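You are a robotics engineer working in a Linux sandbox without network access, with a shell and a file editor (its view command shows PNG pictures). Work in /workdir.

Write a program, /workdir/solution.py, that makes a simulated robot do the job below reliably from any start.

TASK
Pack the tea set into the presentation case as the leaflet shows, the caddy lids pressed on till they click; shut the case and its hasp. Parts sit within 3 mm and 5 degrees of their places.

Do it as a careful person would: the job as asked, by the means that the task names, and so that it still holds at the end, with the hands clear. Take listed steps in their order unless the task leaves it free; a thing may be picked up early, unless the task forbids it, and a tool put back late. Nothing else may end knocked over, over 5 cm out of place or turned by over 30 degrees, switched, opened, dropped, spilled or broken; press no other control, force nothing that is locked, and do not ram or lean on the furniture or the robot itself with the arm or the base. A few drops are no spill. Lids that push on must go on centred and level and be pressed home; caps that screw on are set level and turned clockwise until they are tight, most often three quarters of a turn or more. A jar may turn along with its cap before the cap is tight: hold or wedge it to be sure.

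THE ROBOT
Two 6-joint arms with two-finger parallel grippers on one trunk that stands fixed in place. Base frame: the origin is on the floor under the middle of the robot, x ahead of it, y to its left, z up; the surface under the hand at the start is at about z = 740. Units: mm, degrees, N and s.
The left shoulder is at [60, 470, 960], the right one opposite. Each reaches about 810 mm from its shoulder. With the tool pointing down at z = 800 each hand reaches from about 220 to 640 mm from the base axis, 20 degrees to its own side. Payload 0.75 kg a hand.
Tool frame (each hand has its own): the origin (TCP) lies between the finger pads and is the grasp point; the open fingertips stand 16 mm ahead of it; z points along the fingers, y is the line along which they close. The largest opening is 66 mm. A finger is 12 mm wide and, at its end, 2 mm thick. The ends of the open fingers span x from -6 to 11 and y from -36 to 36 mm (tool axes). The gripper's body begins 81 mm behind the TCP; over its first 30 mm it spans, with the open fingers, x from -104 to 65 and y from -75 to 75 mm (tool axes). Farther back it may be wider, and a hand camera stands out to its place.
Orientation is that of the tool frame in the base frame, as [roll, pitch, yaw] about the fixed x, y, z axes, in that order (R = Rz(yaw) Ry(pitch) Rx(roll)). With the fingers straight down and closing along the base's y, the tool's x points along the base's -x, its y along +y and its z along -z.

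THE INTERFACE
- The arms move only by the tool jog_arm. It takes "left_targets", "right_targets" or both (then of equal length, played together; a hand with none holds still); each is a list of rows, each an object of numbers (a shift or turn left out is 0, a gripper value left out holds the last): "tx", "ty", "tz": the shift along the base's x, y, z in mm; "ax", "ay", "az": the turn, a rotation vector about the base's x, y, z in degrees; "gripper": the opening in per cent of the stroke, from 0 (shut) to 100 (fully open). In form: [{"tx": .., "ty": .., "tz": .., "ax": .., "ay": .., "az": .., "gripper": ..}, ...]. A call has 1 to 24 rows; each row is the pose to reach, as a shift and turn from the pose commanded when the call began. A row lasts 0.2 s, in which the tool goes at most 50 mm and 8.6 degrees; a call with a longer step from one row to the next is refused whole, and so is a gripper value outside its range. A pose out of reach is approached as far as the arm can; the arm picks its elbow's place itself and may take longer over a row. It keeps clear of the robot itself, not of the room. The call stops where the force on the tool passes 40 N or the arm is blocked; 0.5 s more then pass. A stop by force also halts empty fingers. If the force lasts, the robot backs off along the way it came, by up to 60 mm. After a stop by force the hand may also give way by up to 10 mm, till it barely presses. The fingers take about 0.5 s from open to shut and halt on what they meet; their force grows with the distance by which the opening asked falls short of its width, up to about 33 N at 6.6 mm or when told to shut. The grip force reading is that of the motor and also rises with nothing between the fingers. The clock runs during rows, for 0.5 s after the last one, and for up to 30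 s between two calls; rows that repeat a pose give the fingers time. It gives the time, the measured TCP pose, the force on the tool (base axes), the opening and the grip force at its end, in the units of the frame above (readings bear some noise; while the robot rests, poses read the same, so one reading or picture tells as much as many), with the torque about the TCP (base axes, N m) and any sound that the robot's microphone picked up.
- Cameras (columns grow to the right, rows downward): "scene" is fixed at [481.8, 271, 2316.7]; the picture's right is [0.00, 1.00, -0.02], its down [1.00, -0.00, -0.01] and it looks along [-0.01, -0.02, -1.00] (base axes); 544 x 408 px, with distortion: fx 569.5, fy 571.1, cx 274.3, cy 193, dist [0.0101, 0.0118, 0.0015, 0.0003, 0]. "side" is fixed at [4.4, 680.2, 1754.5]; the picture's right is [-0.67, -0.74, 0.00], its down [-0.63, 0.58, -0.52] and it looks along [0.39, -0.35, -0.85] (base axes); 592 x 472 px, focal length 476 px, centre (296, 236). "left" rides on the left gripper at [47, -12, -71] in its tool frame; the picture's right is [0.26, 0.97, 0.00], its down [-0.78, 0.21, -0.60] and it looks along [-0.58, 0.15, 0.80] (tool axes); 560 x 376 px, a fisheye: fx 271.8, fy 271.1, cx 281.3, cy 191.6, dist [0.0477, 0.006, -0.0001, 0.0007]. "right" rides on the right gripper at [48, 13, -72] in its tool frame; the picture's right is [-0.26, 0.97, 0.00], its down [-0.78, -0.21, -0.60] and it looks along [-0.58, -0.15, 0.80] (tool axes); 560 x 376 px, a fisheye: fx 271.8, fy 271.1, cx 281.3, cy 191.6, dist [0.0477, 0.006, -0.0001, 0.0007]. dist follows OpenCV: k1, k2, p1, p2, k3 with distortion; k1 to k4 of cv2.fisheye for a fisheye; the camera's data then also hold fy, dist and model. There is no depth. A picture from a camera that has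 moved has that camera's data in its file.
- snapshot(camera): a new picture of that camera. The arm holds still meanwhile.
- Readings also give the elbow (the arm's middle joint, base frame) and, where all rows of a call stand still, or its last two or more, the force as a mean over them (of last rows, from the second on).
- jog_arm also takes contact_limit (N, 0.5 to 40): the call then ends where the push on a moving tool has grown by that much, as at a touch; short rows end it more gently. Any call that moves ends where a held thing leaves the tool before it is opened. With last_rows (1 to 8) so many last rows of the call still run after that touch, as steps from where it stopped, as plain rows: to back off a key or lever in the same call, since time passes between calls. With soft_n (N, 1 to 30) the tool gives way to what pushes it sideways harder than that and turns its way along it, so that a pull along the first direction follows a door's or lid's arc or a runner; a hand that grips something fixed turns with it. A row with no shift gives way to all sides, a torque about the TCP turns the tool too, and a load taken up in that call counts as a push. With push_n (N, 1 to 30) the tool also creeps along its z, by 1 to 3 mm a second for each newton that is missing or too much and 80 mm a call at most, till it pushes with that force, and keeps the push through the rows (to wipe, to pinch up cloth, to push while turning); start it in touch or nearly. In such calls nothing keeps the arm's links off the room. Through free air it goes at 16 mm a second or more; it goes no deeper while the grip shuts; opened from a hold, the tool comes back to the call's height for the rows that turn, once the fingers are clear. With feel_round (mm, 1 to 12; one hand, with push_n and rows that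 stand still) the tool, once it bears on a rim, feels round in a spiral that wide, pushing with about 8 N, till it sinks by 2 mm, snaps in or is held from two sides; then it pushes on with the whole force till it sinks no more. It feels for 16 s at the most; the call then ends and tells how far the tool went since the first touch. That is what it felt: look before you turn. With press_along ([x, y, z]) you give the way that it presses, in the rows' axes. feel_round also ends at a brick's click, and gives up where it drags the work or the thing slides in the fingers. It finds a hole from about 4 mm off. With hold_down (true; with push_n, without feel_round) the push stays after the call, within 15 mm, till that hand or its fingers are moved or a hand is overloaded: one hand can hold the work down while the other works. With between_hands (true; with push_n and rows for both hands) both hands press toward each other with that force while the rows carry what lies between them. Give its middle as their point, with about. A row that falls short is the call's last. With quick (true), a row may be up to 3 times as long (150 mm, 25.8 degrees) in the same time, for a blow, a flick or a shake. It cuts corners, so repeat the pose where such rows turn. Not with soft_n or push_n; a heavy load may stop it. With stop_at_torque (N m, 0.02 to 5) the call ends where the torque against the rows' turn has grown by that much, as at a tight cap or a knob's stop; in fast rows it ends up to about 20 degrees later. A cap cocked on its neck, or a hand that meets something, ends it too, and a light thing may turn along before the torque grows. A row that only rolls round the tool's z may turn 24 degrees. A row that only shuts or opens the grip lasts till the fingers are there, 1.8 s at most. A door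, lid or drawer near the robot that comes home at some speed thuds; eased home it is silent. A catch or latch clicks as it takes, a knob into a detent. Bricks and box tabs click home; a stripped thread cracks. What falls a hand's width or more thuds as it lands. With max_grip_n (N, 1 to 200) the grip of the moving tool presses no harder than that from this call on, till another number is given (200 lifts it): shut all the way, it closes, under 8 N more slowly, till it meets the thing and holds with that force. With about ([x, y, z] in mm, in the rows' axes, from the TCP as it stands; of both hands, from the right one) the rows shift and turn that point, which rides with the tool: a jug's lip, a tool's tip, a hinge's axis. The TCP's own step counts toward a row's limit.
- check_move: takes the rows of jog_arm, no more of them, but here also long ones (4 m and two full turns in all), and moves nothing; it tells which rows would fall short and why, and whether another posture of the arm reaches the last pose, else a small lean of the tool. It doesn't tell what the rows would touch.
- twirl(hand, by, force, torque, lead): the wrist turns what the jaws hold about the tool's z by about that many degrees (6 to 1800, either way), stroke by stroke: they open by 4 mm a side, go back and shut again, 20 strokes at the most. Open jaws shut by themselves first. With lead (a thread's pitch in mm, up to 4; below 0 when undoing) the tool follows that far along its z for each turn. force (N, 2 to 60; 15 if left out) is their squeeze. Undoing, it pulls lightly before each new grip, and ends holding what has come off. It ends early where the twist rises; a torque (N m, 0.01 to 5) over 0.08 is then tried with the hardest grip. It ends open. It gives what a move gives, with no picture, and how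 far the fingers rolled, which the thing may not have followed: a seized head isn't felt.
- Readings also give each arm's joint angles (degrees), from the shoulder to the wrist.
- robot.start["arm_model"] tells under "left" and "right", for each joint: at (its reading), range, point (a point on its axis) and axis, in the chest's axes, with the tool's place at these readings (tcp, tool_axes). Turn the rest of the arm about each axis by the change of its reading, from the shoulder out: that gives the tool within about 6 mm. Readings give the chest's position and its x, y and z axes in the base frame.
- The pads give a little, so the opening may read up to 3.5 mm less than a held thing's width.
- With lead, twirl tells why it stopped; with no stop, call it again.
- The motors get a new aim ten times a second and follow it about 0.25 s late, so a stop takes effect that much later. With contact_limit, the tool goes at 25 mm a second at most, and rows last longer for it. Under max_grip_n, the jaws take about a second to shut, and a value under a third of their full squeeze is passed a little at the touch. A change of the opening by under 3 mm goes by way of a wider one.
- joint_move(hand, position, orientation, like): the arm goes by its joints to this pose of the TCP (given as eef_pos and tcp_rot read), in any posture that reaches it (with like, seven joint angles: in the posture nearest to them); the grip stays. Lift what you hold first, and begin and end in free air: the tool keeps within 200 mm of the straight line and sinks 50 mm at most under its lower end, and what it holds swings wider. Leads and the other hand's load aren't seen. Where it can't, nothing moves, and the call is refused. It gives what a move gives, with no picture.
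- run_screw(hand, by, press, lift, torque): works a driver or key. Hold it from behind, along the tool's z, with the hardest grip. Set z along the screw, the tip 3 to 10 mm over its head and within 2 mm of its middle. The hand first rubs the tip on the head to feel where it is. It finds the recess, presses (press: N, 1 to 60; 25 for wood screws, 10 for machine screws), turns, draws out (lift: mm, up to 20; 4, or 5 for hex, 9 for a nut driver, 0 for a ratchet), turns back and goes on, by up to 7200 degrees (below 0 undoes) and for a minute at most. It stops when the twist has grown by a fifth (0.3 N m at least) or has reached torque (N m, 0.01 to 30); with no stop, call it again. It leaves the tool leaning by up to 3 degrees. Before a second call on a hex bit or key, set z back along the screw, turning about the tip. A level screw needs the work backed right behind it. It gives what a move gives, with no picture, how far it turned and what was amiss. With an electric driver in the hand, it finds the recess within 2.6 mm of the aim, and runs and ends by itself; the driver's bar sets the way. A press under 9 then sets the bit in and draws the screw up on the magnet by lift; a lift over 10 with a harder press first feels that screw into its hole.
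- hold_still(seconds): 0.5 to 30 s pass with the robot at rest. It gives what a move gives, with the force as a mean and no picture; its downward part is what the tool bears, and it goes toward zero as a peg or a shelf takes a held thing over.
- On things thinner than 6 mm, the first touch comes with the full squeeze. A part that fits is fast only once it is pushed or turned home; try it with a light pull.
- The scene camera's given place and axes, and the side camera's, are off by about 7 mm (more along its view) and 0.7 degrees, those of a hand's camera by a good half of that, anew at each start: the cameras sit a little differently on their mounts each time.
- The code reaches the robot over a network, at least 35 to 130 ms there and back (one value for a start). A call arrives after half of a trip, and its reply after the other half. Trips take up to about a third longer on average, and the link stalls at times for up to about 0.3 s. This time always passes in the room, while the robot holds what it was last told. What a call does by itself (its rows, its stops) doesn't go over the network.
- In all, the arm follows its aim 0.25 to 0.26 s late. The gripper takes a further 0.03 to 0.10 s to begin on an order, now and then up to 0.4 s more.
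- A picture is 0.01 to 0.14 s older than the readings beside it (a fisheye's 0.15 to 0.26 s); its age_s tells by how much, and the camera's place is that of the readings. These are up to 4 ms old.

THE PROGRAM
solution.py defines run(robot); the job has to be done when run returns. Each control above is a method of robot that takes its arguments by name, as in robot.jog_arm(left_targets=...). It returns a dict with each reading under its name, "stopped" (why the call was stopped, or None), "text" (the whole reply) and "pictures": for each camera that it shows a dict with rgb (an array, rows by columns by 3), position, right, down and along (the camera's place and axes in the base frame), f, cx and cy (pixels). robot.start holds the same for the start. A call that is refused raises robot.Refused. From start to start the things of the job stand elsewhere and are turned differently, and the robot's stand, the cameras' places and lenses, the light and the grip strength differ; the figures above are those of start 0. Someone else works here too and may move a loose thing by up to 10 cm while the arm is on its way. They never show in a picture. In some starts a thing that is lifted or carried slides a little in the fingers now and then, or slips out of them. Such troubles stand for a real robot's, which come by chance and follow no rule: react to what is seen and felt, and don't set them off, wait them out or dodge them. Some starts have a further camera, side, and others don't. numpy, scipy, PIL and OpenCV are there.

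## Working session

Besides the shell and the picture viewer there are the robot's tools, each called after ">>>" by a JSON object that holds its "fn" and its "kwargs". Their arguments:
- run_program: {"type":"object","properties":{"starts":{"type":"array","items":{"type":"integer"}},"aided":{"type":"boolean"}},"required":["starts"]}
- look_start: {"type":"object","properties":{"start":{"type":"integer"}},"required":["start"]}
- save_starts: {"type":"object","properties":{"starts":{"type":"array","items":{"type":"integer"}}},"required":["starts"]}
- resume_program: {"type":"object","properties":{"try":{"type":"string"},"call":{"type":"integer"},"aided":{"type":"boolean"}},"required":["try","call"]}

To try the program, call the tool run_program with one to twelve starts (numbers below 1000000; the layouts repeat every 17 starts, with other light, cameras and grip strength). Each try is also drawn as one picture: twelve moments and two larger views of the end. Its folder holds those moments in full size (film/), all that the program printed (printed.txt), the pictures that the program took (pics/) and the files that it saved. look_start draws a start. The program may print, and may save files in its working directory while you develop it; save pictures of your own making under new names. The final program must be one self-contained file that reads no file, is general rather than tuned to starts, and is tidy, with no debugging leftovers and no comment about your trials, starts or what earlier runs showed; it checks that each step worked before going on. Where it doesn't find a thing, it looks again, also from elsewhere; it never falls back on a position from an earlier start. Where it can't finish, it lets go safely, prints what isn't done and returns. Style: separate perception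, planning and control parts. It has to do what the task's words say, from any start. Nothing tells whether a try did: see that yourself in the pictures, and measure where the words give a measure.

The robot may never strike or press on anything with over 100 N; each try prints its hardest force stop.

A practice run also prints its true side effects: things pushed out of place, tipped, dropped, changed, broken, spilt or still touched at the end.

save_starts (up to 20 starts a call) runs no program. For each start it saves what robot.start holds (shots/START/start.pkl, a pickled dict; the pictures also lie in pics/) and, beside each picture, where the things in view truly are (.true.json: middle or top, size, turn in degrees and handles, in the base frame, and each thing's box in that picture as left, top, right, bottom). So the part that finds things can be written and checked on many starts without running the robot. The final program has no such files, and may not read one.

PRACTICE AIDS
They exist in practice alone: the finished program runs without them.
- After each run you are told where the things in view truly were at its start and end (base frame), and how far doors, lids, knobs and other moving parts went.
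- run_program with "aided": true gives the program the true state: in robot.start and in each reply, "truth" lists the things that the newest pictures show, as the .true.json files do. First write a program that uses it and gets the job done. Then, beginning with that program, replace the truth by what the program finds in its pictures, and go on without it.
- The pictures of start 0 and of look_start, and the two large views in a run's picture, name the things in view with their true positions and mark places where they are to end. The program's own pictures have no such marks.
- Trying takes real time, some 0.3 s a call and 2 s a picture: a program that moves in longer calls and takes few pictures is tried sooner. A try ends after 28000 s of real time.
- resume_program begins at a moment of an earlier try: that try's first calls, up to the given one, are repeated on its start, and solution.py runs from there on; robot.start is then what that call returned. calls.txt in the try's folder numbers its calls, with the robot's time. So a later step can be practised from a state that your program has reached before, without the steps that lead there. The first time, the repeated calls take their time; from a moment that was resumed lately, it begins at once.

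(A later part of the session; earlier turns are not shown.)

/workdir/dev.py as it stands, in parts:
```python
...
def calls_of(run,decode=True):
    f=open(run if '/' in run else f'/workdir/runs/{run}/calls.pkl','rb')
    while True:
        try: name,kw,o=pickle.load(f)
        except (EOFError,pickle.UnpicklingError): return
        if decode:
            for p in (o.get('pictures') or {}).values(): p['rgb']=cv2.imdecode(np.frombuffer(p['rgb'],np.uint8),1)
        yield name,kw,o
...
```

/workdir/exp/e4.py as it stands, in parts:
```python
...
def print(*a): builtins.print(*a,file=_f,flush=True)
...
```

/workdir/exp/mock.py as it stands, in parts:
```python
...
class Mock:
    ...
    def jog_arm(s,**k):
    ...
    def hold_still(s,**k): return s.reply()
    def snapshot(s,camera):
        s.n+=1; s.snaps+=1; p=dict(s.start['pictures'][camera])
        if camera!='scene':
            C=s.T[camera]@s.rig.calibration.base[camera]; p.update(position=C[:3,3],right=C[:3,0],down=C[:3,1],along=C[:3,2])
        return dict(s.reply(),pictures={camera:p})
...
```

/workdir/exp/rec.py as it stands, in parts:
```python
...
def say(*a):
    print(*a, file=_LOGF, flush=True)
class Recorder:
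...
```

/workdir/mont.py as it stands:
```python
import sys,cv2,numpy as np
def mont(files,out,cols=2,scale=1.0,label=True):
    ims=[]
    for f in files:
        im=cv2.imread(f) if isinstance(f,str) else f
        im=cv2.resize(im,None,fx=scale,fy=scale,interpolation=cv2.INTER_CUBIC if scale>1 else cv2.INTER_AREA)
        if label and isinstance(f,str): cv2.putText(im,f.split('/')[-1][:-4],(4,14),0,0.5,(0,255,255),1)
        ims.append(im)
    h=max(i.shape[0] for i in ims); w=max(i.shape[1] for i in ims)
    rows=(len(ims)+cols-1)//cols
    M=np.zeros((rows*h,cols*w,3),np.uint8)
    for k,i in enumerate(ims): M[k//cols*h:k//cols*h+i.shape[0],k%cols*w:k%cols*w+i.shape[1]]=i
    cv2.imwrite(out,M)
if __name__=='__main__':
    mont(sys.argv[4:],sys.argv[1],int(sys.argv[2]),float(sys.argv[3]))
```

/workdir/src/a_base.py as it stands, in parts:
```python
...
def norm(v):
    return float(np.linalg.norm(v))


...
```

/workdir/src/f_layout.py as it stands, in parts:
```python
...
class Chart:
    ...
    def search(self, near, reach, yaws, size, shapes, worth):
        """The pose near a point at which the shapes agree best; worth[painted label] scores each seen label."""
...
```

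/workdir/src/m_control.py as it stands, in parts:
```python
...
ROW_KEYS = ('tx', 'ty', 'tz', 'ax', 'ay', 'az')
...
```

```bash
cd /workdir && cat > exp/e21.py <<'EOF'

def run(robot):
    robot = Recorder(robot)
    def snap(c):
        o = robot.snapshot(camera=c)
        say(robot.n, c, o['time_s'], o['left_eef_pos'], o['left_finger_gap'], [(t['centre'], t['tilt']) for t in o.get('truth') or [] if t['name'] == 'infuser'])
    snap('left')
    rows = [dict(zip(ROW_KEYS, r)) for r in ([6, -5, 21, -1.3, -1.3, -0.2], [5.8, -4.2, 29, -1.3, -1.3, -0.2], [5.8, -4.2, 37.3, -1.3, -1.3, -0.2], [5.8, -4.2, 37.3, -1.3, -1.3, -0.2])]
    o = robot.jog_arm(left_targets=rows)
    say(o['text'])
    for _ in range(4):
        snap('left')
        robot.hold_still(seconds=0.5)
    snap('scene')
EOF
./build exp/rec.py exp/wrap.py exp/e21.py; cat exp/pic.py
```

```text
3448 solution.py
"pic.py run:n ... -> the pictures of those calls"
from dev import *
from mont import mont
ims=[]; cols=2; sc=1.0
for a in sys.argv[1:]:
    if a.startswith('c='): cols=int(a[2:]); continue
    if a.startswith('s='): sc=float(a[2:]); continue
    run,ns=a.split(':'); C=[c for c in calls_of(run,False) if c[0]!='note']
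    for n in ns.split(','):
        for p in C[int(n)][2]['pictures'].values():
            im=np.ascontiguousarray(cv2.imdecode(np.frombuffer(p['rgb'],np.uint8),1)[...,::-1]); cv2.putText(im,run+':'+n,(2,12),0,.45,(0,255,255)); ims.append(im)
mont(ims,'v/a.png',cols,sc)
```

>>> {"fn": "resume_program", "kwargs": {"try": "031_start4", "call": 108, "aided": true}}

```text
start 4: the program crashed; ended at 217 s after 1 calls; force stops 0; side effects: case infuser is still touched; picture: runs/032_start4/film.png
truly, at the start (base frame, mm): presentation case middle [544.0, 14.0, 762.0], turned -87.0 degrees; teapot middle [355.0, 380.0, 773.0], turned 176.0 degrees; infuser middle [329.0, 175.0, 756.0], turned -148.0 degrees; teapot lid middle [659.0, 247.0, 760.0], turned 9.0 degrees; pitcher middle [468.0, 525.0, 765.0], turned -10.0 degrees; tea sieve middle [359.0, 91.0, 749.0], turned -154.0 degrees; red caddy middle [450.0, 220.0, 777.0], turned -176.0 degrees; green caddy middle [448.0, 361.0, 777.0], turned -180.0 degrees; bamboo saucer middle [342.0, -76.0, 747.0], turned 111.0 degrees; flowered cup middle [311.0, -163.0, 759.0], turned -117.0 degrees; bamboo saucer middle [479.0, -321.0, 755.0], turned -110.0 degrees; flowered cup middle [699.0, -421.0, 759.0], turned 57.0 degrees; bamboo saucer middle [452.0, -207.0, 755.0], turned 177.0 degrees; flowered cup middle [607.0, -259.0, 765.0], turned 98.0 degrees; bamboo saucer middle [544.0, -474.0, 747.0], turned -44.0 degrees; flowered cup middle [348.0, -295.0, 765.0], turned -81.0 degrees
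truly, at the end (base frame, mm): presentation case middle [488.0, 20.0, 762.0], turned -91.0 degrees; teapot middle [545.0, 110.0, 774.0], turned -92.0 degrees; infuser middle [328.0, 176.0, 757.0], turned -151.0 degrees; teapot lid middle [659.0, 247.0, 760.0], turned 9.0 degrees; pitcher middle [543.0, 7.0, 777.0], turned 155.0 degrees; tea sieve middle [328.0, 96.0, 749.0], turned -162.0 degrees; red caddy middle [450.0, 220.0, 777.0], turned -176.0 degrees; green caddy middle [448.0, 361.0, 777.0], turned -180.0 degrees; bamboo saucer middle [342.0, -76.0, 747.0], turned 111.0 degrees; flowered cup middle [311.0, -163.0, 759.0], turned -117.0 degrees; bamboo saucer middle [479.0, -321.0, 755.0], turned -110.0 degrees; flowered cup middle [699.0, -421.0, 759.0], turned 57.0 degrees; bamboo saucer middle [452.0, -207.0, 755.0], turned 177.0 degrees; flowered cup middle [607.0, -259.0, 765.0], turned 98.0 degrees; bamboo saucer middle [544.0, -474.0, 747.0], turned -44.0 degrees; flowered cup middle [348.0, -295.0, 765.0], turned -81.0 degrees
Traceback (most recent call last):
  File "solution.py", line 3441, in run
    snap('left')
    ~~~~^^^^^^^^
  File "solution.py", line 3440, in snap
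    say(robot.n, c, o['time_s'], o['left_eef_pos'], o['left_finger_gap'], [(t['centre'], t['tilt']) for t in o.get('truth') or [] if t['name'] == 'infuser'])
                    ~^^^^^^^^^^
KeyError: 'time_s'
```

```bash
cd /workdir && sed -i "s/say(robot.n, c, o\['time_s'\], o\['left_eef_pos'\], o\['left_finger_gap'\], /say(robot.n, c, /" exp/e21.py && ./build exp/rec.py exp/wrap.py exp/e21.py; cat > exp/tr.py <<'EOF'
"tr.py run name [from to] -> the truth's history of a thing"
from dev import *
C=[c for c in calls_of(sys.argv[1],False) if c[0]!='note']
a,b=(int(sys.argv[3]),int(sys.argv[4])) if len(sys.argv)>3 else (0,9999)
last=None
for i,(name,kw,o) in enumerate(C):
    if not a<=i<=b: continue
    ts=[{k:v for k,v in t.items() if k in('centre','tilt','yaw','turn','turn_deg','yaw_deg')} for t in o.get('truth') or [] if t['name']==sys.argv[2]]
    if ts and ts!=last: print(i,ts); last=ts
EOF
./py exp/tr.py 031_start4 teapot | head -40; ./py -c "
from dev import *
C=[c for c in calls_of('031_start4',False) if c[0]!='note']
print(C[0][2]['truth'][0]); print(C[0][2]['truth'][1])"
```

```text
3448 solution.py
0 [{'centre': [355.0, 380.0, 773.0], 'yaw': 176.0, 'tilt': 0}]
72 [{'centre': [355.0, 380.0, 796.0], 'yaw': 176.0, 'tilt': 0}]
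73 [{'centre': [545.0, 106.0, 817.0], 'yaw': -97.0, 'tilt': 2}]
76 [{'centre': [546.0, 109.0, 812.0], 'yaw': -97.0, 'tilt': 0}]
78 [{'centre': [546.0, 108.0, 807.0], 'yaw': -97.0, 'tilt': 0}]
79 [{'centre': [545.0, 107.0, 807.0], 'yaw': -97.0, 'tilt': 1}]
80 [{'centre': [546.0, 108.0, 797.0], 'yaw': -97.0, 'tilt': 1}]
81 [{'centre': [545.0, 108.0, 775.0], 'yaw': -97.0, 'tilt': 2}]
82 [{'centre': [545.0, 108.0, 774.0], 'yaw': -96.0, 'tilt': 0}]
101 [{'centre': [545.0, 109.0, 774.0], 'yaw': -96.0, 'tilt': 0}]
{'name': 'presentation case', 'centre': [544.0, 14.0, 762.0], 'size': [326.0, 213.0, 45.0], 'yaw': -87.0, 'tilt': 0, 'foot_top_z': [740.0, 785.0]}
{'name': 'teapot', 'centre': [355.0, 380.0, 773.0], 'size': [109.0, 60.0, 50.0], 'yaw': 176.0, 'tilt': 0, 'foot_top_z': [748.0, 798.0]}
```

>>> {"fn": "resume_program", "kwargs": {"try": "031_start4", "call": 108, "aided": true}}

```text
start 4: the program ran to its end; ended at 223 s after 11 calls; force stops 0; side effects: case infuser is still touched; picture: runs/033_start4/film.png
truly, at the start (base frame, mm): presentation case middle [544.0, 14.0, 762.0], turned -87.0 degrees; teapot middle [355.0, 380.0, 773.0], turned 176.0 degrees; infuser middle [329.0, 175.0, 756.0], turned -148.0 degrees; teapot lid middle [659.0, 247.0, 760.0], turned 9.0 degrees; pitcher middle [468.0, 525.0, 765.0], turned -10.0 degrees; tea sieve middle [359.0, 91.0, 749.0], turned -154.0 degrees; red caddy middle [450.0, 220.0, 777.0], turned -176.0 degrees; green caddy middle [448.0, 361.0, 777.0], turned -180.0 degrees; bamboo saucer middle [342.0, -76.0, 747.0], turned 111.0 degrees; flowered cup middle [311.0, -163.0, 759.0], turned -117.0 degrees; bamboo saucer middle [479.0, -321.0, 755.0], turned -110.0 degrees;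 flowered cup middle [699.0, -421.0, 759.0], turned 57.0 degrees; bamboo saucer middle [452.0, -207.0, 755.0], turned 177.0 degrees; flowered cup middle [607.0, -259.0, 765.0], turned 98.0 degrees; bamboo saucer middle [544.0, -474.0, 747.0], turned -44.0 degrees; flowered cup middle [348.0, -295.0, 765.0], turned -81.0 degrees
truly, at the end (base frame, mm): presentation case middle [488.0, 20.0, 762.0], turned -91.0 degrees; teapot middle [545.0, 110.0, 774.0], turned -92.0 degrees; infuser middle [330.0, 174.0, 782.0], turned -151.0 degrees; teapot lid middle [659.0, 247.0, 760.0], turned 9.0 degrees; pitcher middle [543.0, 7.0, 777.0], turned 155.0 degrees; tea sieve middle [328.0, 96.0, 749.0], turned -162.0 degrees; red caddy middle [450.0, 220.0, 777.0], turned -176.0 degrees; green caddy middle [448.0, 361.0, 777.0], turned -180.0 degrees; bamboo saucer middle [342.0, -76.0, 747.0], turned 111.0 degrees; flowered cup middle [311.0, -163.0, 759.0], turned -117.0 degrees; bamboo saucer middle [479.0, -321.0, 755.0], turned -110.0 degrees; flowered cup middle [699.0, -421.0, 759.0], turned 57.0 degrees; bamboo saucer middle [452.0, -207.0, 755.0], turned 177.0 degrees; flowered cup middle [607.0, -259.0, 765.0], turned 98.0 degrees; bamboo saucer middle [544.0, -474.0, 747.0], turned -44.0 degrees; flowered cup middle [348.0, -295.0, 765.0], turned -81.0 degrees
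```

```bash
cd /workdir && ./py exp/tr.py 031_start4 infuser 100 120; cat runs/033_start4/log.txt | cut -c1-300; ./py exp/nv.py 031_start4 68 75 77 84; cat src/j_track.py
```

```text
100 [{'centre': [329.0, 175.0, 756.0], 'yaw': -148.0, 'tilt': 0}]
108 [{'centre': [330.0, 175.0, 756.0], 'yaw': -149.0, 'tilt': 0}]
109 [{'centre': [207.0, 203.0, 103.0], 'yaw': 167.0, 'tilt': 26}]
110 [{'centre': [282.0, 105.0, 20.0], 'yaw': -126.0, 'tilt': 79}]
1 left [([328.0, 176.0, 757.0], 0)]
time_s: 218.3
left_eef_pos: [332.9, 171.8, 806.9]
left_tcp_rot: [179.6, -10.1, 135.0]
left_force: [0.5, -0.1, -7.2]
left_moment: [-0.11, -0.18, -0.05]
left_finger_gap: 43.3
left_finger_force: 16.6
left_joint angles: [47.5, 30.4, 0.0, 97.7, 0.0, 62.1, 2.4]
left_elbow: [197.0, 319.0, 1188.8]
right_eef_pos: [330.3, -459.9, 963.9]
right_tcp_rot: [179.3, 2.4, -176.1]
right_force: [0.4, -0.2, -0.4]
right_moment: [0.01, -0.02, 0.0]
right_finger_gap: 66.1
right_finger_force: 0.1
right_joint angles: [1.6, -15.0, 0.0, 124.8, 0.8, 67.9, -2.7]
right_elbow: [39.7, -471.7, 1266.2]
left joints allow a turn about the tool's z of: [170.0, -170.0]
chest position: [0.0, -0.0, 960.0]
chest axes: [[1.0, 0.0, 0.0], [0.0, 1.0, 0.0], [0.0, 0.0, 1.0]]
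3 left [([330.0, 175.0, 781.0], 0)]
5 left [([330.0, 175.0, 781.0], 0)]
7 left [([330.0, 175.0, 782.0], 0)]
9 left [([330.0, 174.0, 782.0], 0)]
11 scene [([330.0, 174.0, 782.0], 0)]


# ======================================================================
# Perception: a known part in one close view
# ======================================================================

def disc(reach, step):
    """Level shifts up to the reach."""
    axis = np.arange(-(reach // step), reach // step + 1) * step
    shifts = np.stack(np.meshgrid(axis, axis, [0.0]), -1).reshape(-1, 3)
    return shifts[np.linalg.norm(shifts, axis=1) <= reach]


def see_again(world, view, part, reach=14.0):
    """The part as the view shows it, within reach of where it was and resting as it did."""
    shape, shifts = part.shape, disc(reach, 1.5)
    sights = [(view, world.hidden_at(view, part.middle, [part]))]
    turns = [0.0] if shape is not SCOOP and abs(part.T[2, 2]) > 0.9 else [0.0, -9.0, 9.0]
    prior = spread(8, 8, 0.7, 0.02, 0.02, 10) if abs(part.T[2, 2]) > 0.9999 else LYING_TILTED
    starts = []
    for angle in turns:
        T = turned_about(part.T, part.middle, turn_z(angle))
        starts.append((shifted(T, shifts[contrast(shape.core, T, sights, shifts).argmax()]), prior))
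    return best_rest(shape, starts, sights)


def see_packed(world, views, part, place):
    """The part as the views show it at its place, or caught on the way there."""
    top = apply(part.T, UP * part.shape.height)
    sights = [(view, world.hidden_at(view, top, [part] + world.beneath(place))) for view in views]
    shifts, best = disc(6.0, 1.5), Part(part.shape, part.T)
    for lift in np.linspace(0.0, place.entry, 2 + int(place.entry / 9.0)):
        shape, T = Sunk(part.shape, UP, place.sunk + 1.0 - lift if place.sunk else -1.0), shifted(part.T, UP * lift)
        T = shifted(T, shifts[contrast(shape, T, sights, shifts).argmax()] * (lift > 0))
        seen = best_rest(shape, [(T, spread(4, 4, 3, 5, 5, 6))], sights)
        if seen.merit > best.merit + 0.04:
            best = Part(part.shape, seen.T, seen.merit)
    return best


def see_in_hand(view, tool, shape, hold):
    """The part as the view shows it between the fingers; hold is the pose that it should have in the tool's frame."""
    T, sights = tool @ hold, [(view, view.hidden)]
    pad = apply(T, UP * shape.grip[0])
    at_pad = np.kron(np.eye(2), tool[:3, :3].T)
    at_pad[:3, 3:] = tool[:3, :3].T @ np.radians(np.cross(np.eye(3), pad - T[:3, 3])).T
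    prior = at_pad.T @ spread(2, 0.6, 2, 2, 5, 3) @ at_pad
    best = Part(shape, T, 0.4)
    for shift, reaches in ((0.0, ()), (2.0, ()), (-2.0, ()), (0.0, (14, 10))):
        fit = refine(shape.outline, sights, shifted(T, shift * T[:3, 2]), prior, reaches + (6, 4, 3, 2), T)
        if fit.support > best.merit + 0.02 * (abs(shift) + len(reaches)):
            best = Part(shape, fit.T, fit.support)
    shifts, least = disc(9.0, 1.5)[:, [0, 2, 1]] @ tool[:3, :3].T, best.merit + 0.15
    for angle in sorted(range(-84, 85, 12), key=abs):
        if best.merit > SURE:
            break
        start = turned_about(T, pad, turn(angle * tool[:3, 1]))
        start = shifted(start, shifts[contrast(shape, start, sights, shifts).argmax()])
        fit = refine(shape.outline, sights, start, prior, (9, 6, 4, 3, 2))
        if fit.support > max(best.merit, least):
            best = Part(shape, fit.T, fit.support)
    return best


def see_hasp(world, view):
    """The hasp's angle as the view shows it, and its shift from where it should be; or None."""
    brass = np.uint8((view.image @ np.float32(YELLOWER) > 0.2 * view.image[..., 1] + 2.0) & (view.hidden == 0))
    contours = cv2.findContours(brass, cv2.RETR_EXTERNAL, cv2.CHAIN_APPROX_SIMPLE)[0]
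    patches = [np.float32(cv2.convexHull(contour)[:, 0]) for contour in contours if cv2.contourArea(contour) > 300]
    best = (0.5, None)
    for angle in range(-40, 91, 2):
        corners = apply(world.case @ hasp_pose(world.lid_angle, angle), HASP_PLATE)
        plate, middle = np.float32(view.project(corners)), corners.mean(0)
        for patch in patches:
            here, there = centroid(plate), centroid(patch)
            shift = (view.rays(there) - view.rays(here)) * norm(middle - view.eye)
            common = cv2.intersectConvexConvex(plate + np.float32(there - here), patch)[0]
            merit = common / (cv2.contourArea(plate) + cv2.contourArea(patch) - common) - 0.02 * norm(shift)
            if merit > best[0]:
                best = (merit, (angle, shift))
    say('   hasp', best)  #DEV
    return best[1]


def centroid(polygon):
    moments = cv2.moments(polygon)
    return vec(moments['m10'], moments['m01']) / (moments['m00'] + 1e-9)
```

View /workdir/v/a.png

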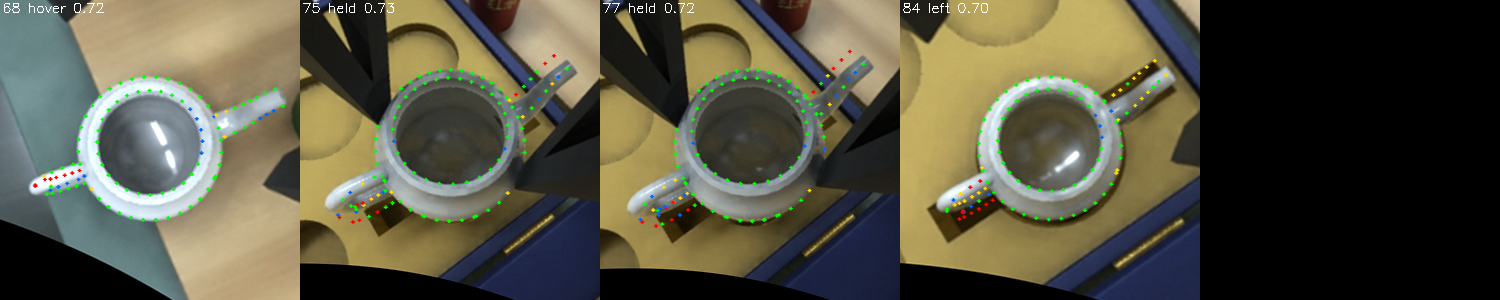

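```bash
cd /workdir && grep -n -B6 -A3 "left the tool" runs/025_start2/log.txt | cut -c1-170 | head -60; ./py exp/tr.py 025_start2 "bamboo scoop" | tail -22; cat exp/js.py
```

```text
340-== checkpoint 550 packing the scoop t 984.8 cpu 116
341- leg scoop right risk 0.80 lean 0 tilt 0 [292.  -4. 740.]
342-   hover #552 scoop merit 0.85 d [ 0.4 -0.1 -0.6  0.  -0.  -0.1] tilt 0.0 {'c': '13/25', 'r': '56/57'} 
343-   reached [-0.4  0.5  0.8]
344-   grip [-0.3  0.1  0.4] gap 23.1 width 24.2
345-   put risk 0.06
346:   call 557 jog_arm {'stopped': 'stopped in row 8 (right hand): the held thing left the tool; the commanded pose is now the measured one'}
347-!! trouble: the scoop has slipped out of the fingers 
348-   case seen [(55784, 100.0)]
349-  stock [('scoop', np.float64(0.85), array([ 416., -163.,  756.]), 0)] unsure 0 spots 0 missing []
350-== checkpoint 588 packing the scoop t 1044.2 cpu 123
351- leg scoop right risk 0.80 lean 0 tilt 0 [294.  -4. 740.]
352-   hover #590 scoop merit 0.86 d [ 0.5 -0.3 -0.7  0.  -0.  -0.2] tilt 0.0 {'c': '9/23', 'r': '53/55'} 
353-   reached [-1.4 -0.1  0.9]
354-   grip [0.  1.5 0.7] gap 23.1 width 24.2
355-   put risk 0.06
356:   call 595 jog_arm {'stopped': 'stopped in row 3 (right hand): the held thing left the tool; the commanded pose is now the measured one'}
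357-!! trouble: the scoop has slipped out of the fingers 
358-   case seen [(56000, 100.0)]
359-  stock [('scoop', np.float64(0.57), array([ 420., -166.,  756.]), 0)] unsure 0 spots 0 missing []
--
401-   judged [ 2.  -0.2  1.7] tilt 2.3 turned 0.2 aside 2.0 raised 2.3
402-== checkpoint 667 shutting the lid t 1173.6 cpu 136
403- lid left lean 80 40
404-   hasp #670 {} 
405-   hasp (0.9548648117925738, (14, array([-0.1, -0.2,  0.5])))
406-   pinched 23.2 [ 2.9 -0.1 -0.4]
407:   call 673 jog_arm {'stopped': 'stopped in row 24 (left hand): the held thing left the tool; the commanded pose is now the measured one', 'heard': 'thud'}
408-   led 0.0 [13.1 -3.  65.5  0.3 -6.3 -0.3] [ 0.4 -0.4 -0.1]
409-   snap #674 {} 
410-   case seen [(63792, 0.0), (49880, 45.0), (32744, 60.0), (7304, 75.0), (-9888, 88.0), (-25936, 100.0)]
import re,glob,sys,collections,numpy as np
D=collections.defaultdict(list); H=collections.defaultdict(list)
for f in sorted(glob.glob('runs/*/log.txt')):
    if f.split('/')[1]<sys.argv[1]: continue
    name=None
    for l in open(f):
        m=re.match(r'\s+(left|held|hover) #(\d+) (.*?) merit (\S+) d \[(.*?)\]',l)
        if m:
            name=m[3]; merit=float(m[4])
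            if m[1]!='left': H[(name,m[1])].append([merit]+[float(x) for x in m[5].split()])
        m=re.match(r'\s+judged \[(.*?)\] tilt (\S+)',l)
        if m: D[name].append([float(x) for x in m[1].split()]+[float(m[2]),merit])
np.set_printoptions(precision=1,suppress=True,linewidth=220)
for k,v in D.items():
    v=np.array(v); print(k,len(v),'lat',np.sort(np.hypot(v[:,0],v[:,1]))[-6:],'z',np.percentile(v[:,2],[0,25,50,75,90,100]),'tilt',np.sort(v[:,3])[-5:],'merit %.2f %.2f'%(v[:,4].min(),np.median(v[:,4])))
for k,v in sorted(H.items()):
    v=np.array(v); print(k,len(v),'merit %.2f %.2f'%(np.percentile(v[:,0],10),np.median(v[:,0])),'mean',v[:,1:4].mean(0),'sd',v[:,1:].std(0))
```

```bash
cd /workdir && for r in runs/025_start* runs/031_start*; do grep -H "^   held" $r/log.txt | ./py -c "
import sys,re
import numpy as np
for l in sys.stdin:
    m=re.search(r'runs/(\S+)/log.txt:\s+held #(\d+) (.*) merit (\S+) d \[(.*?)\]',l)
    d=np.array(m.group(5).split(),float)
    if np.linalg.norm(d[:3])>3.5 or np.linalg.norm(d[3:])>5: print(m.group(1),m.group(2),m.group(3),m.group(4),d)
"; done
```

```text
025_start2 60 infuser 0.45 [ 4.  -0.1  1.2  0.  -5.6 -0. ]
031_start13 358 saucer 0.84 [ 0.6  0.6  0.3  4.1 -5.3  0.1]
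031_start15 534 cup 0.65 [ 3.8 -2.4  0.5  2.2  3.7  0.5]
031_start16 91 teapot 0.76 [-0.1 -0.6 -4.5 -0.2 -0.3 -1.5]
031_start4 75 teapot 0.73 [ 0.7 -1.4 -5.6 -1.7 -0.9  0.1]
031_start5 517 scoop 0.82 [ 0.1  3.5  0.6  0.9 -0.1  0.1]
```

```bash
cd /workdir && ./py exp/pic.py c=3 s=0.8 031_start13:517,521,525,527,529,531; for s in 5 10 13 15 16; do echo == $s; grep -E "^ lid|pinched|led |pushed|hasp \(" runs/031_start$s/log.txt | cut -c1-150; done
```

```text
== 5
   pulled [0.4 1.5 0.1 0.2 0.1 1.2] 48.5
   pulled [ 1.8 -0.   0.2  0.1  0.1  1.1] 48.5
 lid left lean 50 40
   hasp (0.8770412899280018, (6, array([-0.4, -0.9, -1.3])))
   pinched 4.0 23.5 [ 0.8 -0.8  0.5]
   pinched 0.5 25.4 [-1.   0.2  0.1]
   led 3 25.4 [ 0.2  0.  -1.7 -0.  -0.2  0.2] radial -1.7 [ 12.3 -11.3  -0.7]
   led 7 25.4 [ 0.6 -0.2 -1.6 -0.1  0.   0.1] radial -1.7 [  9.4 -11.   -0.6]
   led 11 25.5 [ 0.  -0.5 -1.3  0.2  0.1  0. ] radial -1.2 [  7.6 -11.6  -0.8]
   led 15 25.5 [ 0.3 -0.3 -1.2  0.1 -0.1  0.3] radial -1.1 [  6.3 -11.4  -3.8]
   led 19 25.9 [ 1.   0.2 -0.  -0.2 -0.2  0.2] radial -0.8 [ 2.9 -2.3  2.4]
   led 23 26.0 [ 1.4  0.3  1.  -0.1 -0.2  0.2] radial -1.0 [ 1.8 -1.7  1.7]
   led 45 26.0 [-0.   0.3  4.   0.  -0.3 -0.2] radial 0.4 [-2.2  3.5  9.7]
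   hasp (0.9583397837748193, (4, array([-1. ,  0.8, -0.3])))
   pushed [-1.6 -2.9 -1.   0.2  0.1 -0.8] [-7.2  8.   5.1]
   hasp (0.9246199595729683, (86, array([-0.1, -1.8, -0.3])))
== 10
   pulled [ 5.6 -2.3  0.1  0.1 -0.3 -3.5] 48.2
   pulled [ 2.5 -3.9  0.3  0.1 -0.2  1.3] 48.2
 lid left lean 70 40
   hasp (0.926698227733863, (18, array([-0. ,  0.5,  0.4])))
   pinched 4.0 25.8 [ 0.4 -0.3  0.1]
   led 3 25.7 [ 1.2 -0.4 -0.6 -0.  -0.   0.1] radial -0.7 [ 13.4 -14.1  -3.3]
   led 7 25.8 [ 0.3 -0.3 -1.7 -0.1 -0.1 -0.1] radial -1.8 [ 10.4 -12.7  -3.3]
   led 11 25.5 [ 0.8 -0.3 -1.3  0.1  0.1 -0.1] radial -1.5 [  7.5 -11.6  -3.5]
   led 15 25.8 [ 0.8 -0.4 -1.1 -0.   0.1  0.1] radial -1.3 [  6.4 -11.2  -4.8]
   led 19 25.8 [ 1.4 -0.1 -0.1 -0.1  0.   0.2] radial -1.2 [ 1.6 -2.7  1.8]
   led 23 25.8 [ 0.8 -0.  -0.8 -0.2 -0.2  0.1] radial -1.0 [ 1.5 -2.9  2.6]
   led 45 25.9 [ 0.1 -0.1  4.6  0.2 -0.5 -0.1] radial 0.3 [-6.4 11.1 10.3]
   hasp (0.8872880190546168, (8, array([-1.3, -0.5, -0.6])))
   pushed [-3.3 -4.  -1.1  0.2  0.2 -0.8] [-7.3  7.   5.1]
   hasp (0.9321034873644131, (86, array([0.1, 0.5, 0.1])))
== 13
   pulled [ 6.9  4.9  0.5  0.2 -0.3  0.3] 48.1
   pulled [-1.5 -0.8  0.2  0.1 -0.5  1.2] 48.1
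 lid left lean 60 40
   hasp (0.8565081567120189, (14, array([-0.6,  1. , -2.1])))
   pinched 4.0 24.9 [ 0.4 -0.2  0.8]
   led 3 24.9 [-0.5 -0.8 -0.6  0.1 -0.1 -0.3] radial -0.6 [ 7.6 -7.6 -2.2]
   led 7 24.9 [-0.2 -0.7 -2.9  0.1  0.  -0.3] radial -2.7 [  9.8 -13.3  -2. ]
   led 11 25.1 [ 0.1 -0.8 -1.8  0.2  0.1 -0.3] radial -1.6 [  9.1 -13.7  -4.8]
   led 15 25.2 [ 0.9 -0.9 -1.3  0.1  0.   0.1] radial -1.6 [  7.4 -12.8  -4.7]
   led 19 24.1 [ 0.1  0.1 -1.1  0.1 -0.  -0. ] radial -0.7 [ 1.4 -2.9  2.2]
   led 23 0.0 [ 1.2  2.4 -0.3  0.7 -0.1 -0. ] radial -1.2 [-1.3  3.6 -2.7]
   hasp (0.9288808684392984, (-6, array([-0.7, -0. , -0.3])))
   pushed [-3.6 -3.1 -1.4  0.1  0.3 -0.8] [-7.7  8.6  5.4]
   hasp (0.9242437079369695, (86, array([-0.2, -1.8, -0.3])))
== 15
   pulled [ 3.3  2.   0.6 -0.2 -0.2  2.2] 48.4
   pulled [ 0.3  2.5  0.4 -0.1 -0.2  1.5] 48.4
 lid left lean 50 40
   hasp (0.9004309374629211, (10, array([-0.3,  0.9, -0.3])))
   pinched 4.0 25.3 [ 0.5 -0.1  1.1]
   led 3 25.3 [ 0.4 -0.1  0.1 -0.1 -0.1 -0.3] radial 0.1 [11.7 -7.4 -1.1]
   led 7 25.7 [-0.   0.  -2.5  0.2 -0.   0.1] radial -2.4 [10.  -8.2 -1.4]
   led 11 25.7 [-0.2 -0.1 -1.8 -0.1 -0.   0.1] radial -1.5 [ 9.6 -8.2 -2.2]
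   led 15 25.7 [ 1.  -0.1 -1.3 -0.1 -0.   0. ] radial -1.6 [ 9.2 -8.1 -4.7]
   led 19 25.7 [ 1.7  0.4  0.2 -0.2 -0.1  0.1] radial -1.3 [ 3.1 -1.6  2.7]
   led 23 25.5 [ 1.2  0.5 -0.2  0.   0.   0.2] radial -1.3 [ 0.8 -1.   3.9]
   led 45 25.3 [ 1.4  0.4  4.7  0.  -0.7 -0.2] radial -0.9 [-3.8  4.8 15.3]
   hasp (0.8740558741703804, (8, array([-0.9, -1.7, -0.5])))
   pushed [-0.4 -3.4 -0.7  0.1  0.3 -0.5] [-8.6  5.5  5.4]
   hasp (0.9282361096671818, (86, array([ 0.4, -1.4,  0.1])))
== 16
   pulled [ 4.7 -4.8  1.   0.3 -0.2 -2.7] 48.3
   pulled [-0.6  0.1  0.8  0.1 -0.1  0. ] 48.3
 lid right lean 50 40
   hasp (0.9427922877464824, (2, array([0.2, 0.4, 0.2])))
   pinched 4.0 23.6 [ 0.8 -0.4  0.6]
   pinched 0.5 25.5 [-0.1  0.5  0.3]
   led 3 25.5 [ 0.8  0.5 -0.1  0.1 -0.6 -0. ] radial -0.1 [12.6  9.6 -0.5]
   led 7 25.5 [-0.4  0.6 -1.4  0.2 -0.1  0.1] radial -1.2 [11.  10.2 -1.8]
   led 11 25.3 [ 1.1  1.  -0.6  0.  -0.4 -0.1] radial -1.0 [ 7.9 10.2 -1. ]
   led 15 25.6 [-0.2  1.1 -1.8  0.2 -0.  -0. ] radial -1.2 [ 9.2 13.  -4.7]
   led 19 25.6 [ 2.2  0.7  2.   0.3 -0.3 -0.2] radial -0.6 [3.2 4.  2.6]
   led 23 25.3 [ 1.5  0.8 -0.2  0.1 -0.1 -0.2] radial -1.4 [1.7 2.7 2.9]
   led 45 25.2 [ 1.   0.7  4.2  0.1 -1.   0. ] radial -0.6 [-2.6 -1.3 10.5]
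   hasp (0.8445528990735086, (6, array([-1.4,  1.9, -0.7])))
   pushed [-2.6  3.2 -2.3 -0.2  0.4  0.7] [-9.2 -7.2  5.5]
   hasp (0.9016211884242447, (86, array([1. , 2.2, 0.3])))
```

View /workdir/v/a.png

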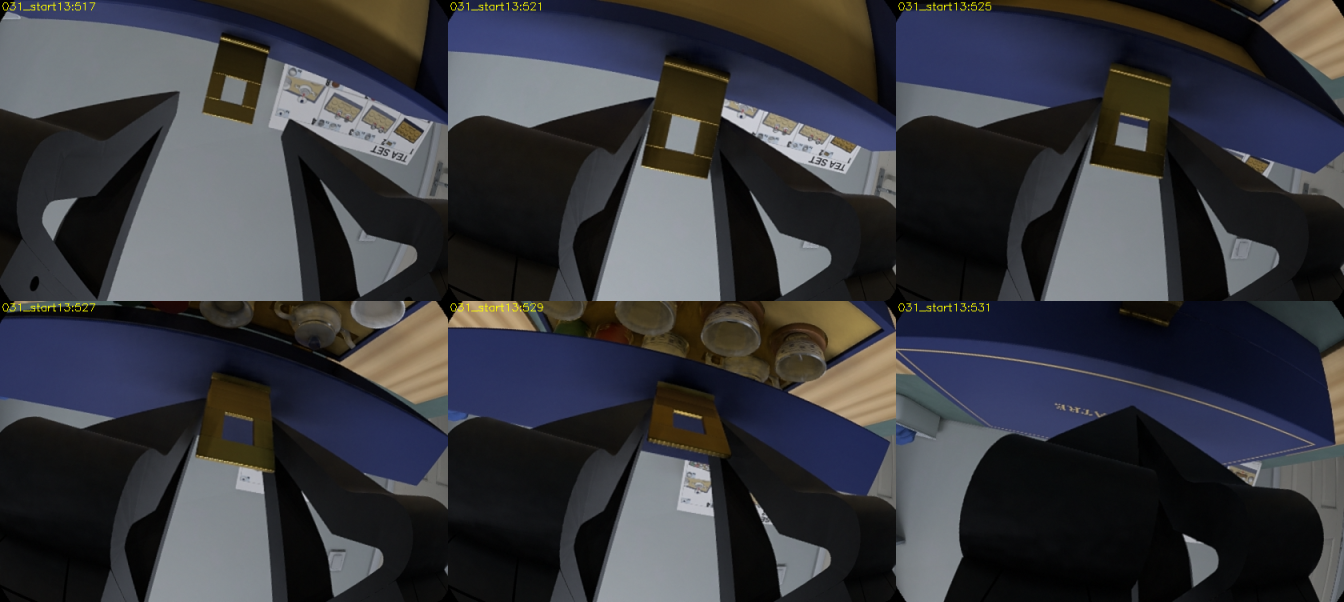

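```bash
cd /workdir && cat src/d_edges.py | sed -n 60,209p; grep -n "def best_rest" -A32 src/j_find.py; grep -n "def contrast" -A25 src/*.py; grep -n "def is_seated" -A22 src/i_world.py
```

```text
def strength(step, change):
    """How much of the expected change a step in colour has; where any change will do, tint counts most."""
    unsigned = np.sqrt(np.maximum(3.0 * np.sum(step ** 2, -1) - 8.0 * step.mean(-1) ** 2, 0.0))
    return np.where(change.any(-1), np.sum(step * change, -1), unsigned)


def sample(image, pixels, border=0, method=cv2.INTER_LINEAR):
    shape = pixels.shape[:-1]
    flat = np.ascontiguousarray(pixels, np.float32).reshape(-1, 2)
    rows = -(-len(flat) // 1024) or 1
    padded = np.zeros((rows * 1024, 2), np.float32)
    padded[:len(flat)] = flat
    out = cv2.remap(image, padded.reshape(rows, 1024, 2), None, method, borderValue=(border,) * 4)
    return out.reshape((rows * 1024,) + image.shape[2:])[:len(flat)].reshape(shape + image.shape[2:])


class View:
    """A picture with its lens and the camera's pose.

    It marks the pixels that the robot's own fingers hide, and those that have the room's clutter behind them.
    """

    def __init__(self, picture, T=None, gains=(1.0, 1.0, 1.0)):
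        self.lens = Lens(picture)
        self.raw = np.asarray(picture['rgb'])[..., :3]
        self.hidden, self.cluttered = np.zeros((2,) + self.raw.shape[:2], np.uint8)
        if self.lens.fisheye:
            black = (cv2.blur(self.raw.max(2), (3, 3)) < 4).astype(np.uint8)
            rows, columns = np.indices(black.shape)
            black[np.hypot(columns - self.lens.c[0], rows - self.lens.c[1]) < 0.5 * self.lens.width] = 0
            self.hidden = cv2.dilate(black, np.ones((13, 13), np.uint8))
        self.place(camera_pose(picture) if T is None else T)
        self.image = cv2.GaussianBlur(self.raw.astype(np.float32), (0, 0), 0.6) * np.float32(gains)
        self.labels = materials(self.image)

    def place(self, T):
        self.T, self.to_camera, self.eye = T, inverse(T), T[:3, 3]

    def project(self, points):
        return self.lens.project(apply(self.to_camera, points))

    def rays(self, pixels):
        return self.lens.rays(pixels) @ self.T[:3, :3].T

    def on_level(self, pixels, height):
        d = self.rays(pixels)
        return self.eye + d * ((height - self.eye[2]) / np.minimum(d[..., 2], -1e-3))[..., None]

    def shows(self, points):
        return sample(self.hidden, self.project(points), 1, cv2.INTER_NEAREST) == 0

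    def scale_at(self, point):
        """Pixels per millimetre."""
        return self.lens.f[0] / max(norm(point - self.eye), 1.0)

    def trace(self, edges):
        """Pixels of the edge samples and their outward normals in the picture."""
        p = edges.point
        uv, along, out = self.project(np.stack([p, p + 0.1 * edges.tangent, p + 0.1 * edges.outward]))
        t = unit(along - uv)
        n = np.c_[-t[:, 1], t[:, 0]]
        return uv, n * np.where(np.sum((out - uv) * n, 1) < 0, -1.0, 1.0)[:, None]

    def holds(self, pixels, inside):
        """Whether the pixels show one of the materials whose bits are set."""
        return (inside >> sample(self.labels, pixels, DARK, cv2.INTER_NEAREST)) & 1

    def lenient(self, edges, pixels):
        """Whether an edge counts at the pixels without its materials: in close views, and against clutter."""
        return (self.scale_at(edges.point.mean(0)) > CLOSE) | (sample(self.cluttered, pixels, 0, cv2.INTER_NEAREST) > 0)

    def match(self, edges, reach, hidden):
        """Finds the best step in colour within reach (pixels) of each sample, across the edge."""
        uv, n = self.trace(edges)
        visible = sample(hidden, uv, 1, cv2.INTER_NEAREST) == 0
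        edges, uv, n = edges[visible], uv[visible], n[visible]
        t = np.c_[n[:, 1], -n[:, 0]]
        step = 0.5 if reach < 4 else 1.0
        s = np.arange(-math.ceil(reach / step) - 2, math.ceil(reach / step) + 3) * step
        line = uv[:, None] + n[:, None] * s[:, None]
        profile = sample(self.image, line + t[:, None] * vec(-0.8, 0.8)[:, None, None, None]).mean(0)
        slope = (profile[:, 2:] - profile[:, :-2]) / (2 * step)
        d = strength(slope, edges.change[:, None])
        line, s, middle = line[:, 2:-2], s[2:-2], d[:, 1:-1]
        peak = (middle >= d[:, 2:]) & (middle > d[:, :-2]) & (middle > 2.0)
        peak &= sample(hidden, line, 1, cv2.INTER_NEAREST) == 0
        merit = peak * np.sqrt(np.abs(middle)) * np.exp(-0.7 * (s / reach) ** 2)
        if edges.inside.any():
            within, beyond = self.holds(line + n[:, None] * vec(-2.2, 2.6)[:, None, None, None], edges.inside[:, None])
            bounds = ((within | (edges.inside >= MIRROR)[:, None]) > beyond) | (edges.inside == 0)[:, None]
            merit *= np.where(bounds, 1.0, 0.5 * self.lenient(edges, uv)[:, None])
        i, k = np.arange(len(uv)), merit.argmax(1)
        bend = np.minimum(d[i, k] - 2 * d[i, k + 1] + d[i, k + 2], -1e-6)
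        offset = s[k] + step * np.clip(0.5 * (d[i, k] - d[i, k + 2]) / bend, -0.5, 0.5)
        return Matches(visible, uv + n * offset[:, None], n, merit[i, k] > 0)


class Matches:
    """Which samples of some edges are visible, and for these, where the picture has its edge."""

    def __init__(self, visible, pixel, normal, found):
        self.visible, self.pixel, self.normal, self.found = visible, pixel, normal, found

    def misses(self, view, points):
        return np.sum((view.project(points) - self.pixel) * self.normal, -1)

    def normal_equations(self, view, points, pivot, width):
        """Robust least squares for a shift and a turn (radians) about the pivot; also how many samples agree."""
        points = points[self.visible]
        miss = self.misses(view, points + np.vstack([np.zeros(3), 0.05 * np.eye(3)])[:, None])
        slide = (miss[1:] - miss[0]).T / 0.05
        J = np.c_[slide, np.cross(points - pivot, slide)]
        weight = self.found / (1 + (miss[0] / (1.5 * width)) ** 2) ** 2 / (2.0 * width) ** 2
        leeway = np.maximum(0.9, 0.5 * view.lens.f[0] / np.linalg.norm(points - view.eye, axis=1))
        agreeing = np.sum(self.found * np.exp(-0.5 * (miss[0] / leeway) ** 2))
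        return J.T @ (J * weight[:, None]), -J.T @ (weight * miss[0]), agreeing


class Fit:
    """A shape's pose, and how many of its visible edge samples agree with it."""

    def __init__(self, T, agreeing, visible):
        self.T, self.agreeing, self.visible = T, agreeing, visible
        self.support = agreeing / (visible + 6.0)


def spread(*sigmas):
    """Information matrix of independent errors."""
    return np.diag(1.0 / np.square(np.array(sigmas, float)))


def refine(outline, sights, T, prior, reaches, centre=None):
    """Moves a shape's pose T till its edges lie on those in the pictures.

    sights are (view, hidden pixels); outline(eye) gives the edges that show from the eye, in the shape's frame.
    prior is the information on the pose's shift and turn (base axes) from centre, which is T if left out.
    """
    centre = T if centre is None else centre
    units = np.r_[np.ones(3), np.radians(np.ones(3))]
    for reach in reaches:
        width = max(0.45, 0.22 * reach)
        shapes = [outline(apply(inverse(T), view.eye)) for view, _ in sights]
        found = [view.match(edges.placed(T), reach, hidden) for (view, hidden), edges in zip(sights, shapes)]
        for _ in range(2):
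            sums = [matches.normal_equations(view, apply(T, edges.point), T[:3, 3], width)
                    for (view, _), edges, matches in zip(sights, shapes, found)]
            information, pull, agreeing = (sum(terms) for terms in zip(*sums))
            information, pull = information * np.outer(units, units), pull * units
            T = moved(T, np.linalg.solve(information + prior, pull + prior @ difference(centre, T)))
    return Fit(T, agreeing, sum(matches.visible.sum() for matches in found))
190:def best_rest(shape, starts, sights):
191-    """The part that results from the most promising of some (pose, information) to start from."""
192-    def fitted(shape, T, prior):
193-        reaches = (7, 5, 4, 3, 2) if sights[0][0].scale_at(T[:3, 3]) > 1.3 else (4, 3, 2)
194-        T = refine(shape.outline, sights, T, prior, (12, 9, 9, 7, 5) * (prior is CAUGHT) + reaches).T
195-        return Part(shape, T, merit_of(shape, T, sights) + 0.04 * (T[2, 2] > 0.999)), prior
196-
197-    part, prior = max((fitted(shape.core, *start) for start in starts), key=lambda fit: fit[0].merit)
198-    return fitted(shape, aim_teapot(part.T, sights), prior)[0] if shape is TEAPOT else part
199-
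200-
201-def identify(world, sights, spot, shapes):
202-    """For each shape that may lie at the spot, the part that best explains the views."""
203-    slant = np.mean([(view.eye - spot) / (view.eye - spot)[2] for view, _ in sights], 0) - UP
204-    grid = cube_grid(45.0, 2.5)
205-    grid = grid[grid[:, 2] == 0]
206-    parts, best_rough = {}, 0.0
207-    for upright in (True, False):
208-        guesses = {shape: [] for shape in shapes}
209-        for shape in shapes:
210-            reach = slant * 0.45 * shape.height
211-            along = np.clip(grid @ reach / (reach @ reach + 1e-6), -1, 1)
212-            shifts = grid[np.linalg.norm(grid - along[:, None] * reach, axis=1) < 13.0]
213-            for T, prior in resting_poses(world, shape, spot + 0.9 * reach):
214-                if upright == (T[2, 2] > 0.999):
215-                    merits = contrast(shape.core, T, sights[:3], shifts)
216-                    guesses[shape].append((merits.max(), shifted(T, shifts[merits.argmax()]), prior))
217-                    best_rough = max(best_rough, merits.max())
218-        for shape in shapes:
219-            starts = [guess[1:] for guess in sorted(guesses[shape], key=lambda guess: -guess[0])[:4 + len(guesses[shape]) // 20]
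220-                      if guess[0] > max(best_rough - 0.22, 0.2)]
221-            if starts:
222-                part = best_rest(shape, starts, sights)
src/j_find.py:156:def contrast(shape, T, sights, shifts):
src/j_find.py-157-    """For each shift of the shape, roughly the share of its edges that the pictures have."""
src/j_find.py-158-    gain, count = np.zeros(len(shifts)), 8.0
src/j_find.py-159-    middle = apply(T, shape.middle)
src/j_find.py-160-    for view, hidden in sights:
src/j_find.py-161-        edges = shape.outline(apply(inverse(T), view.eye))[::2].placed(T)
src/j_find.py-162-        if len(edges):
src/j_find.py-163-            uv, normals = view.trace(edges)
src/j_find.py-164-            uv = uv + (view.project(middle + shifts) - view.project(middle))[:, None]
src/j_find.py-165-            gains, seen = evidence(view, hidden, edges, uv, normals)
src/j_find.py-166-            gain, count = gain + gains.sum(1), count + seen.sum(1)
src/j_find.py-167-    return gain / count
src/j_find.py-168-
src/j_find.py-169-
src/j_find.py-170-def aim_teapot(T, sights):
src/j_find.py-171-    """The teapot's pose, turned about its axis till its spout and its handle lie on those in the pictures."""
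src/j_find.py-172-    def merit(T):
src/j_find.py-173-        total = 0.0
src/j_find.py-174-        for view, hidden in sights:
src/j_find.py-175-            edges = TEAPOT.tubes(apply(inverse(T), view.eye)).placed(T)
src/j_find.py-176-            if len(edges):
src/j_find.py-177-                gains, seen = evidence(view, hidden, edges, *view.trace(edges))
src/j_find.py-178-                total += gains.sum() - 0.3 * seen.sum()
src/j_find.py-179-        return total
src/j_find.py-180-
src/j_find.py-181-    return max((T @ pose(R=turn_z(angle)) for angle in np.arange(0.0, 360.0, 2.5)), key=merit)
142:    def is_seated(self, part, place, leeway=0.0):
143-        """Whether the part is seen to sit at the place, both in the case and on the part that bears it."""
144-        goal, shape = self.case @ place.T, part.shape
145-        middles = [goal[:3, 3]] + [base.middle for base in self.beneath(place)[:1]]
146-        aside = max(norm((part.middle - middle)[:2]) for middle in middles)
147-        raised = apply(part.T, shape.body[shape.body[:, 2] == 0.0])[:, 2].max() - goal[2, 3]
148-        turned = 0.0 if shape.round else abs(wrap(2 * (heading(part.T[:3, 0]) - heading(goal[:3, 0])))) / 2
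149-        say('   judged', part.middle - apply(goal, shape.middle), 'tilt %.1f turned %.1f aside %.1f raised %.1f' % (part.tilt, turned, aside, raised))  #DEV
150-        return max(aside - (2.9 if place.base else 3.6), raised - 5.0, max(part.tilt, turned) - 5.0) < leeway
151-
152-    def missing(self):
153-        """The shape of each part of the set that has not been found."""
154-        return [shape for shape, count in TEA_SET.items()
155-                for _ in range(count - sum(part.shape is shape for part in self.parts))]
156-
157-    def case_hulls(self):
158-        return [apply(self.case, box_points(*CASE_BOX, 6)), apply(self.lid, box_points(*LID_BOX, 6))]
159-
160-    def covers(self):
161-        """Convex things that may hide the landmarks."""
162-        return [hull for part in self.parts for hull in part.hulls()]
163-
164-    def case_solids(self, T=None):
```

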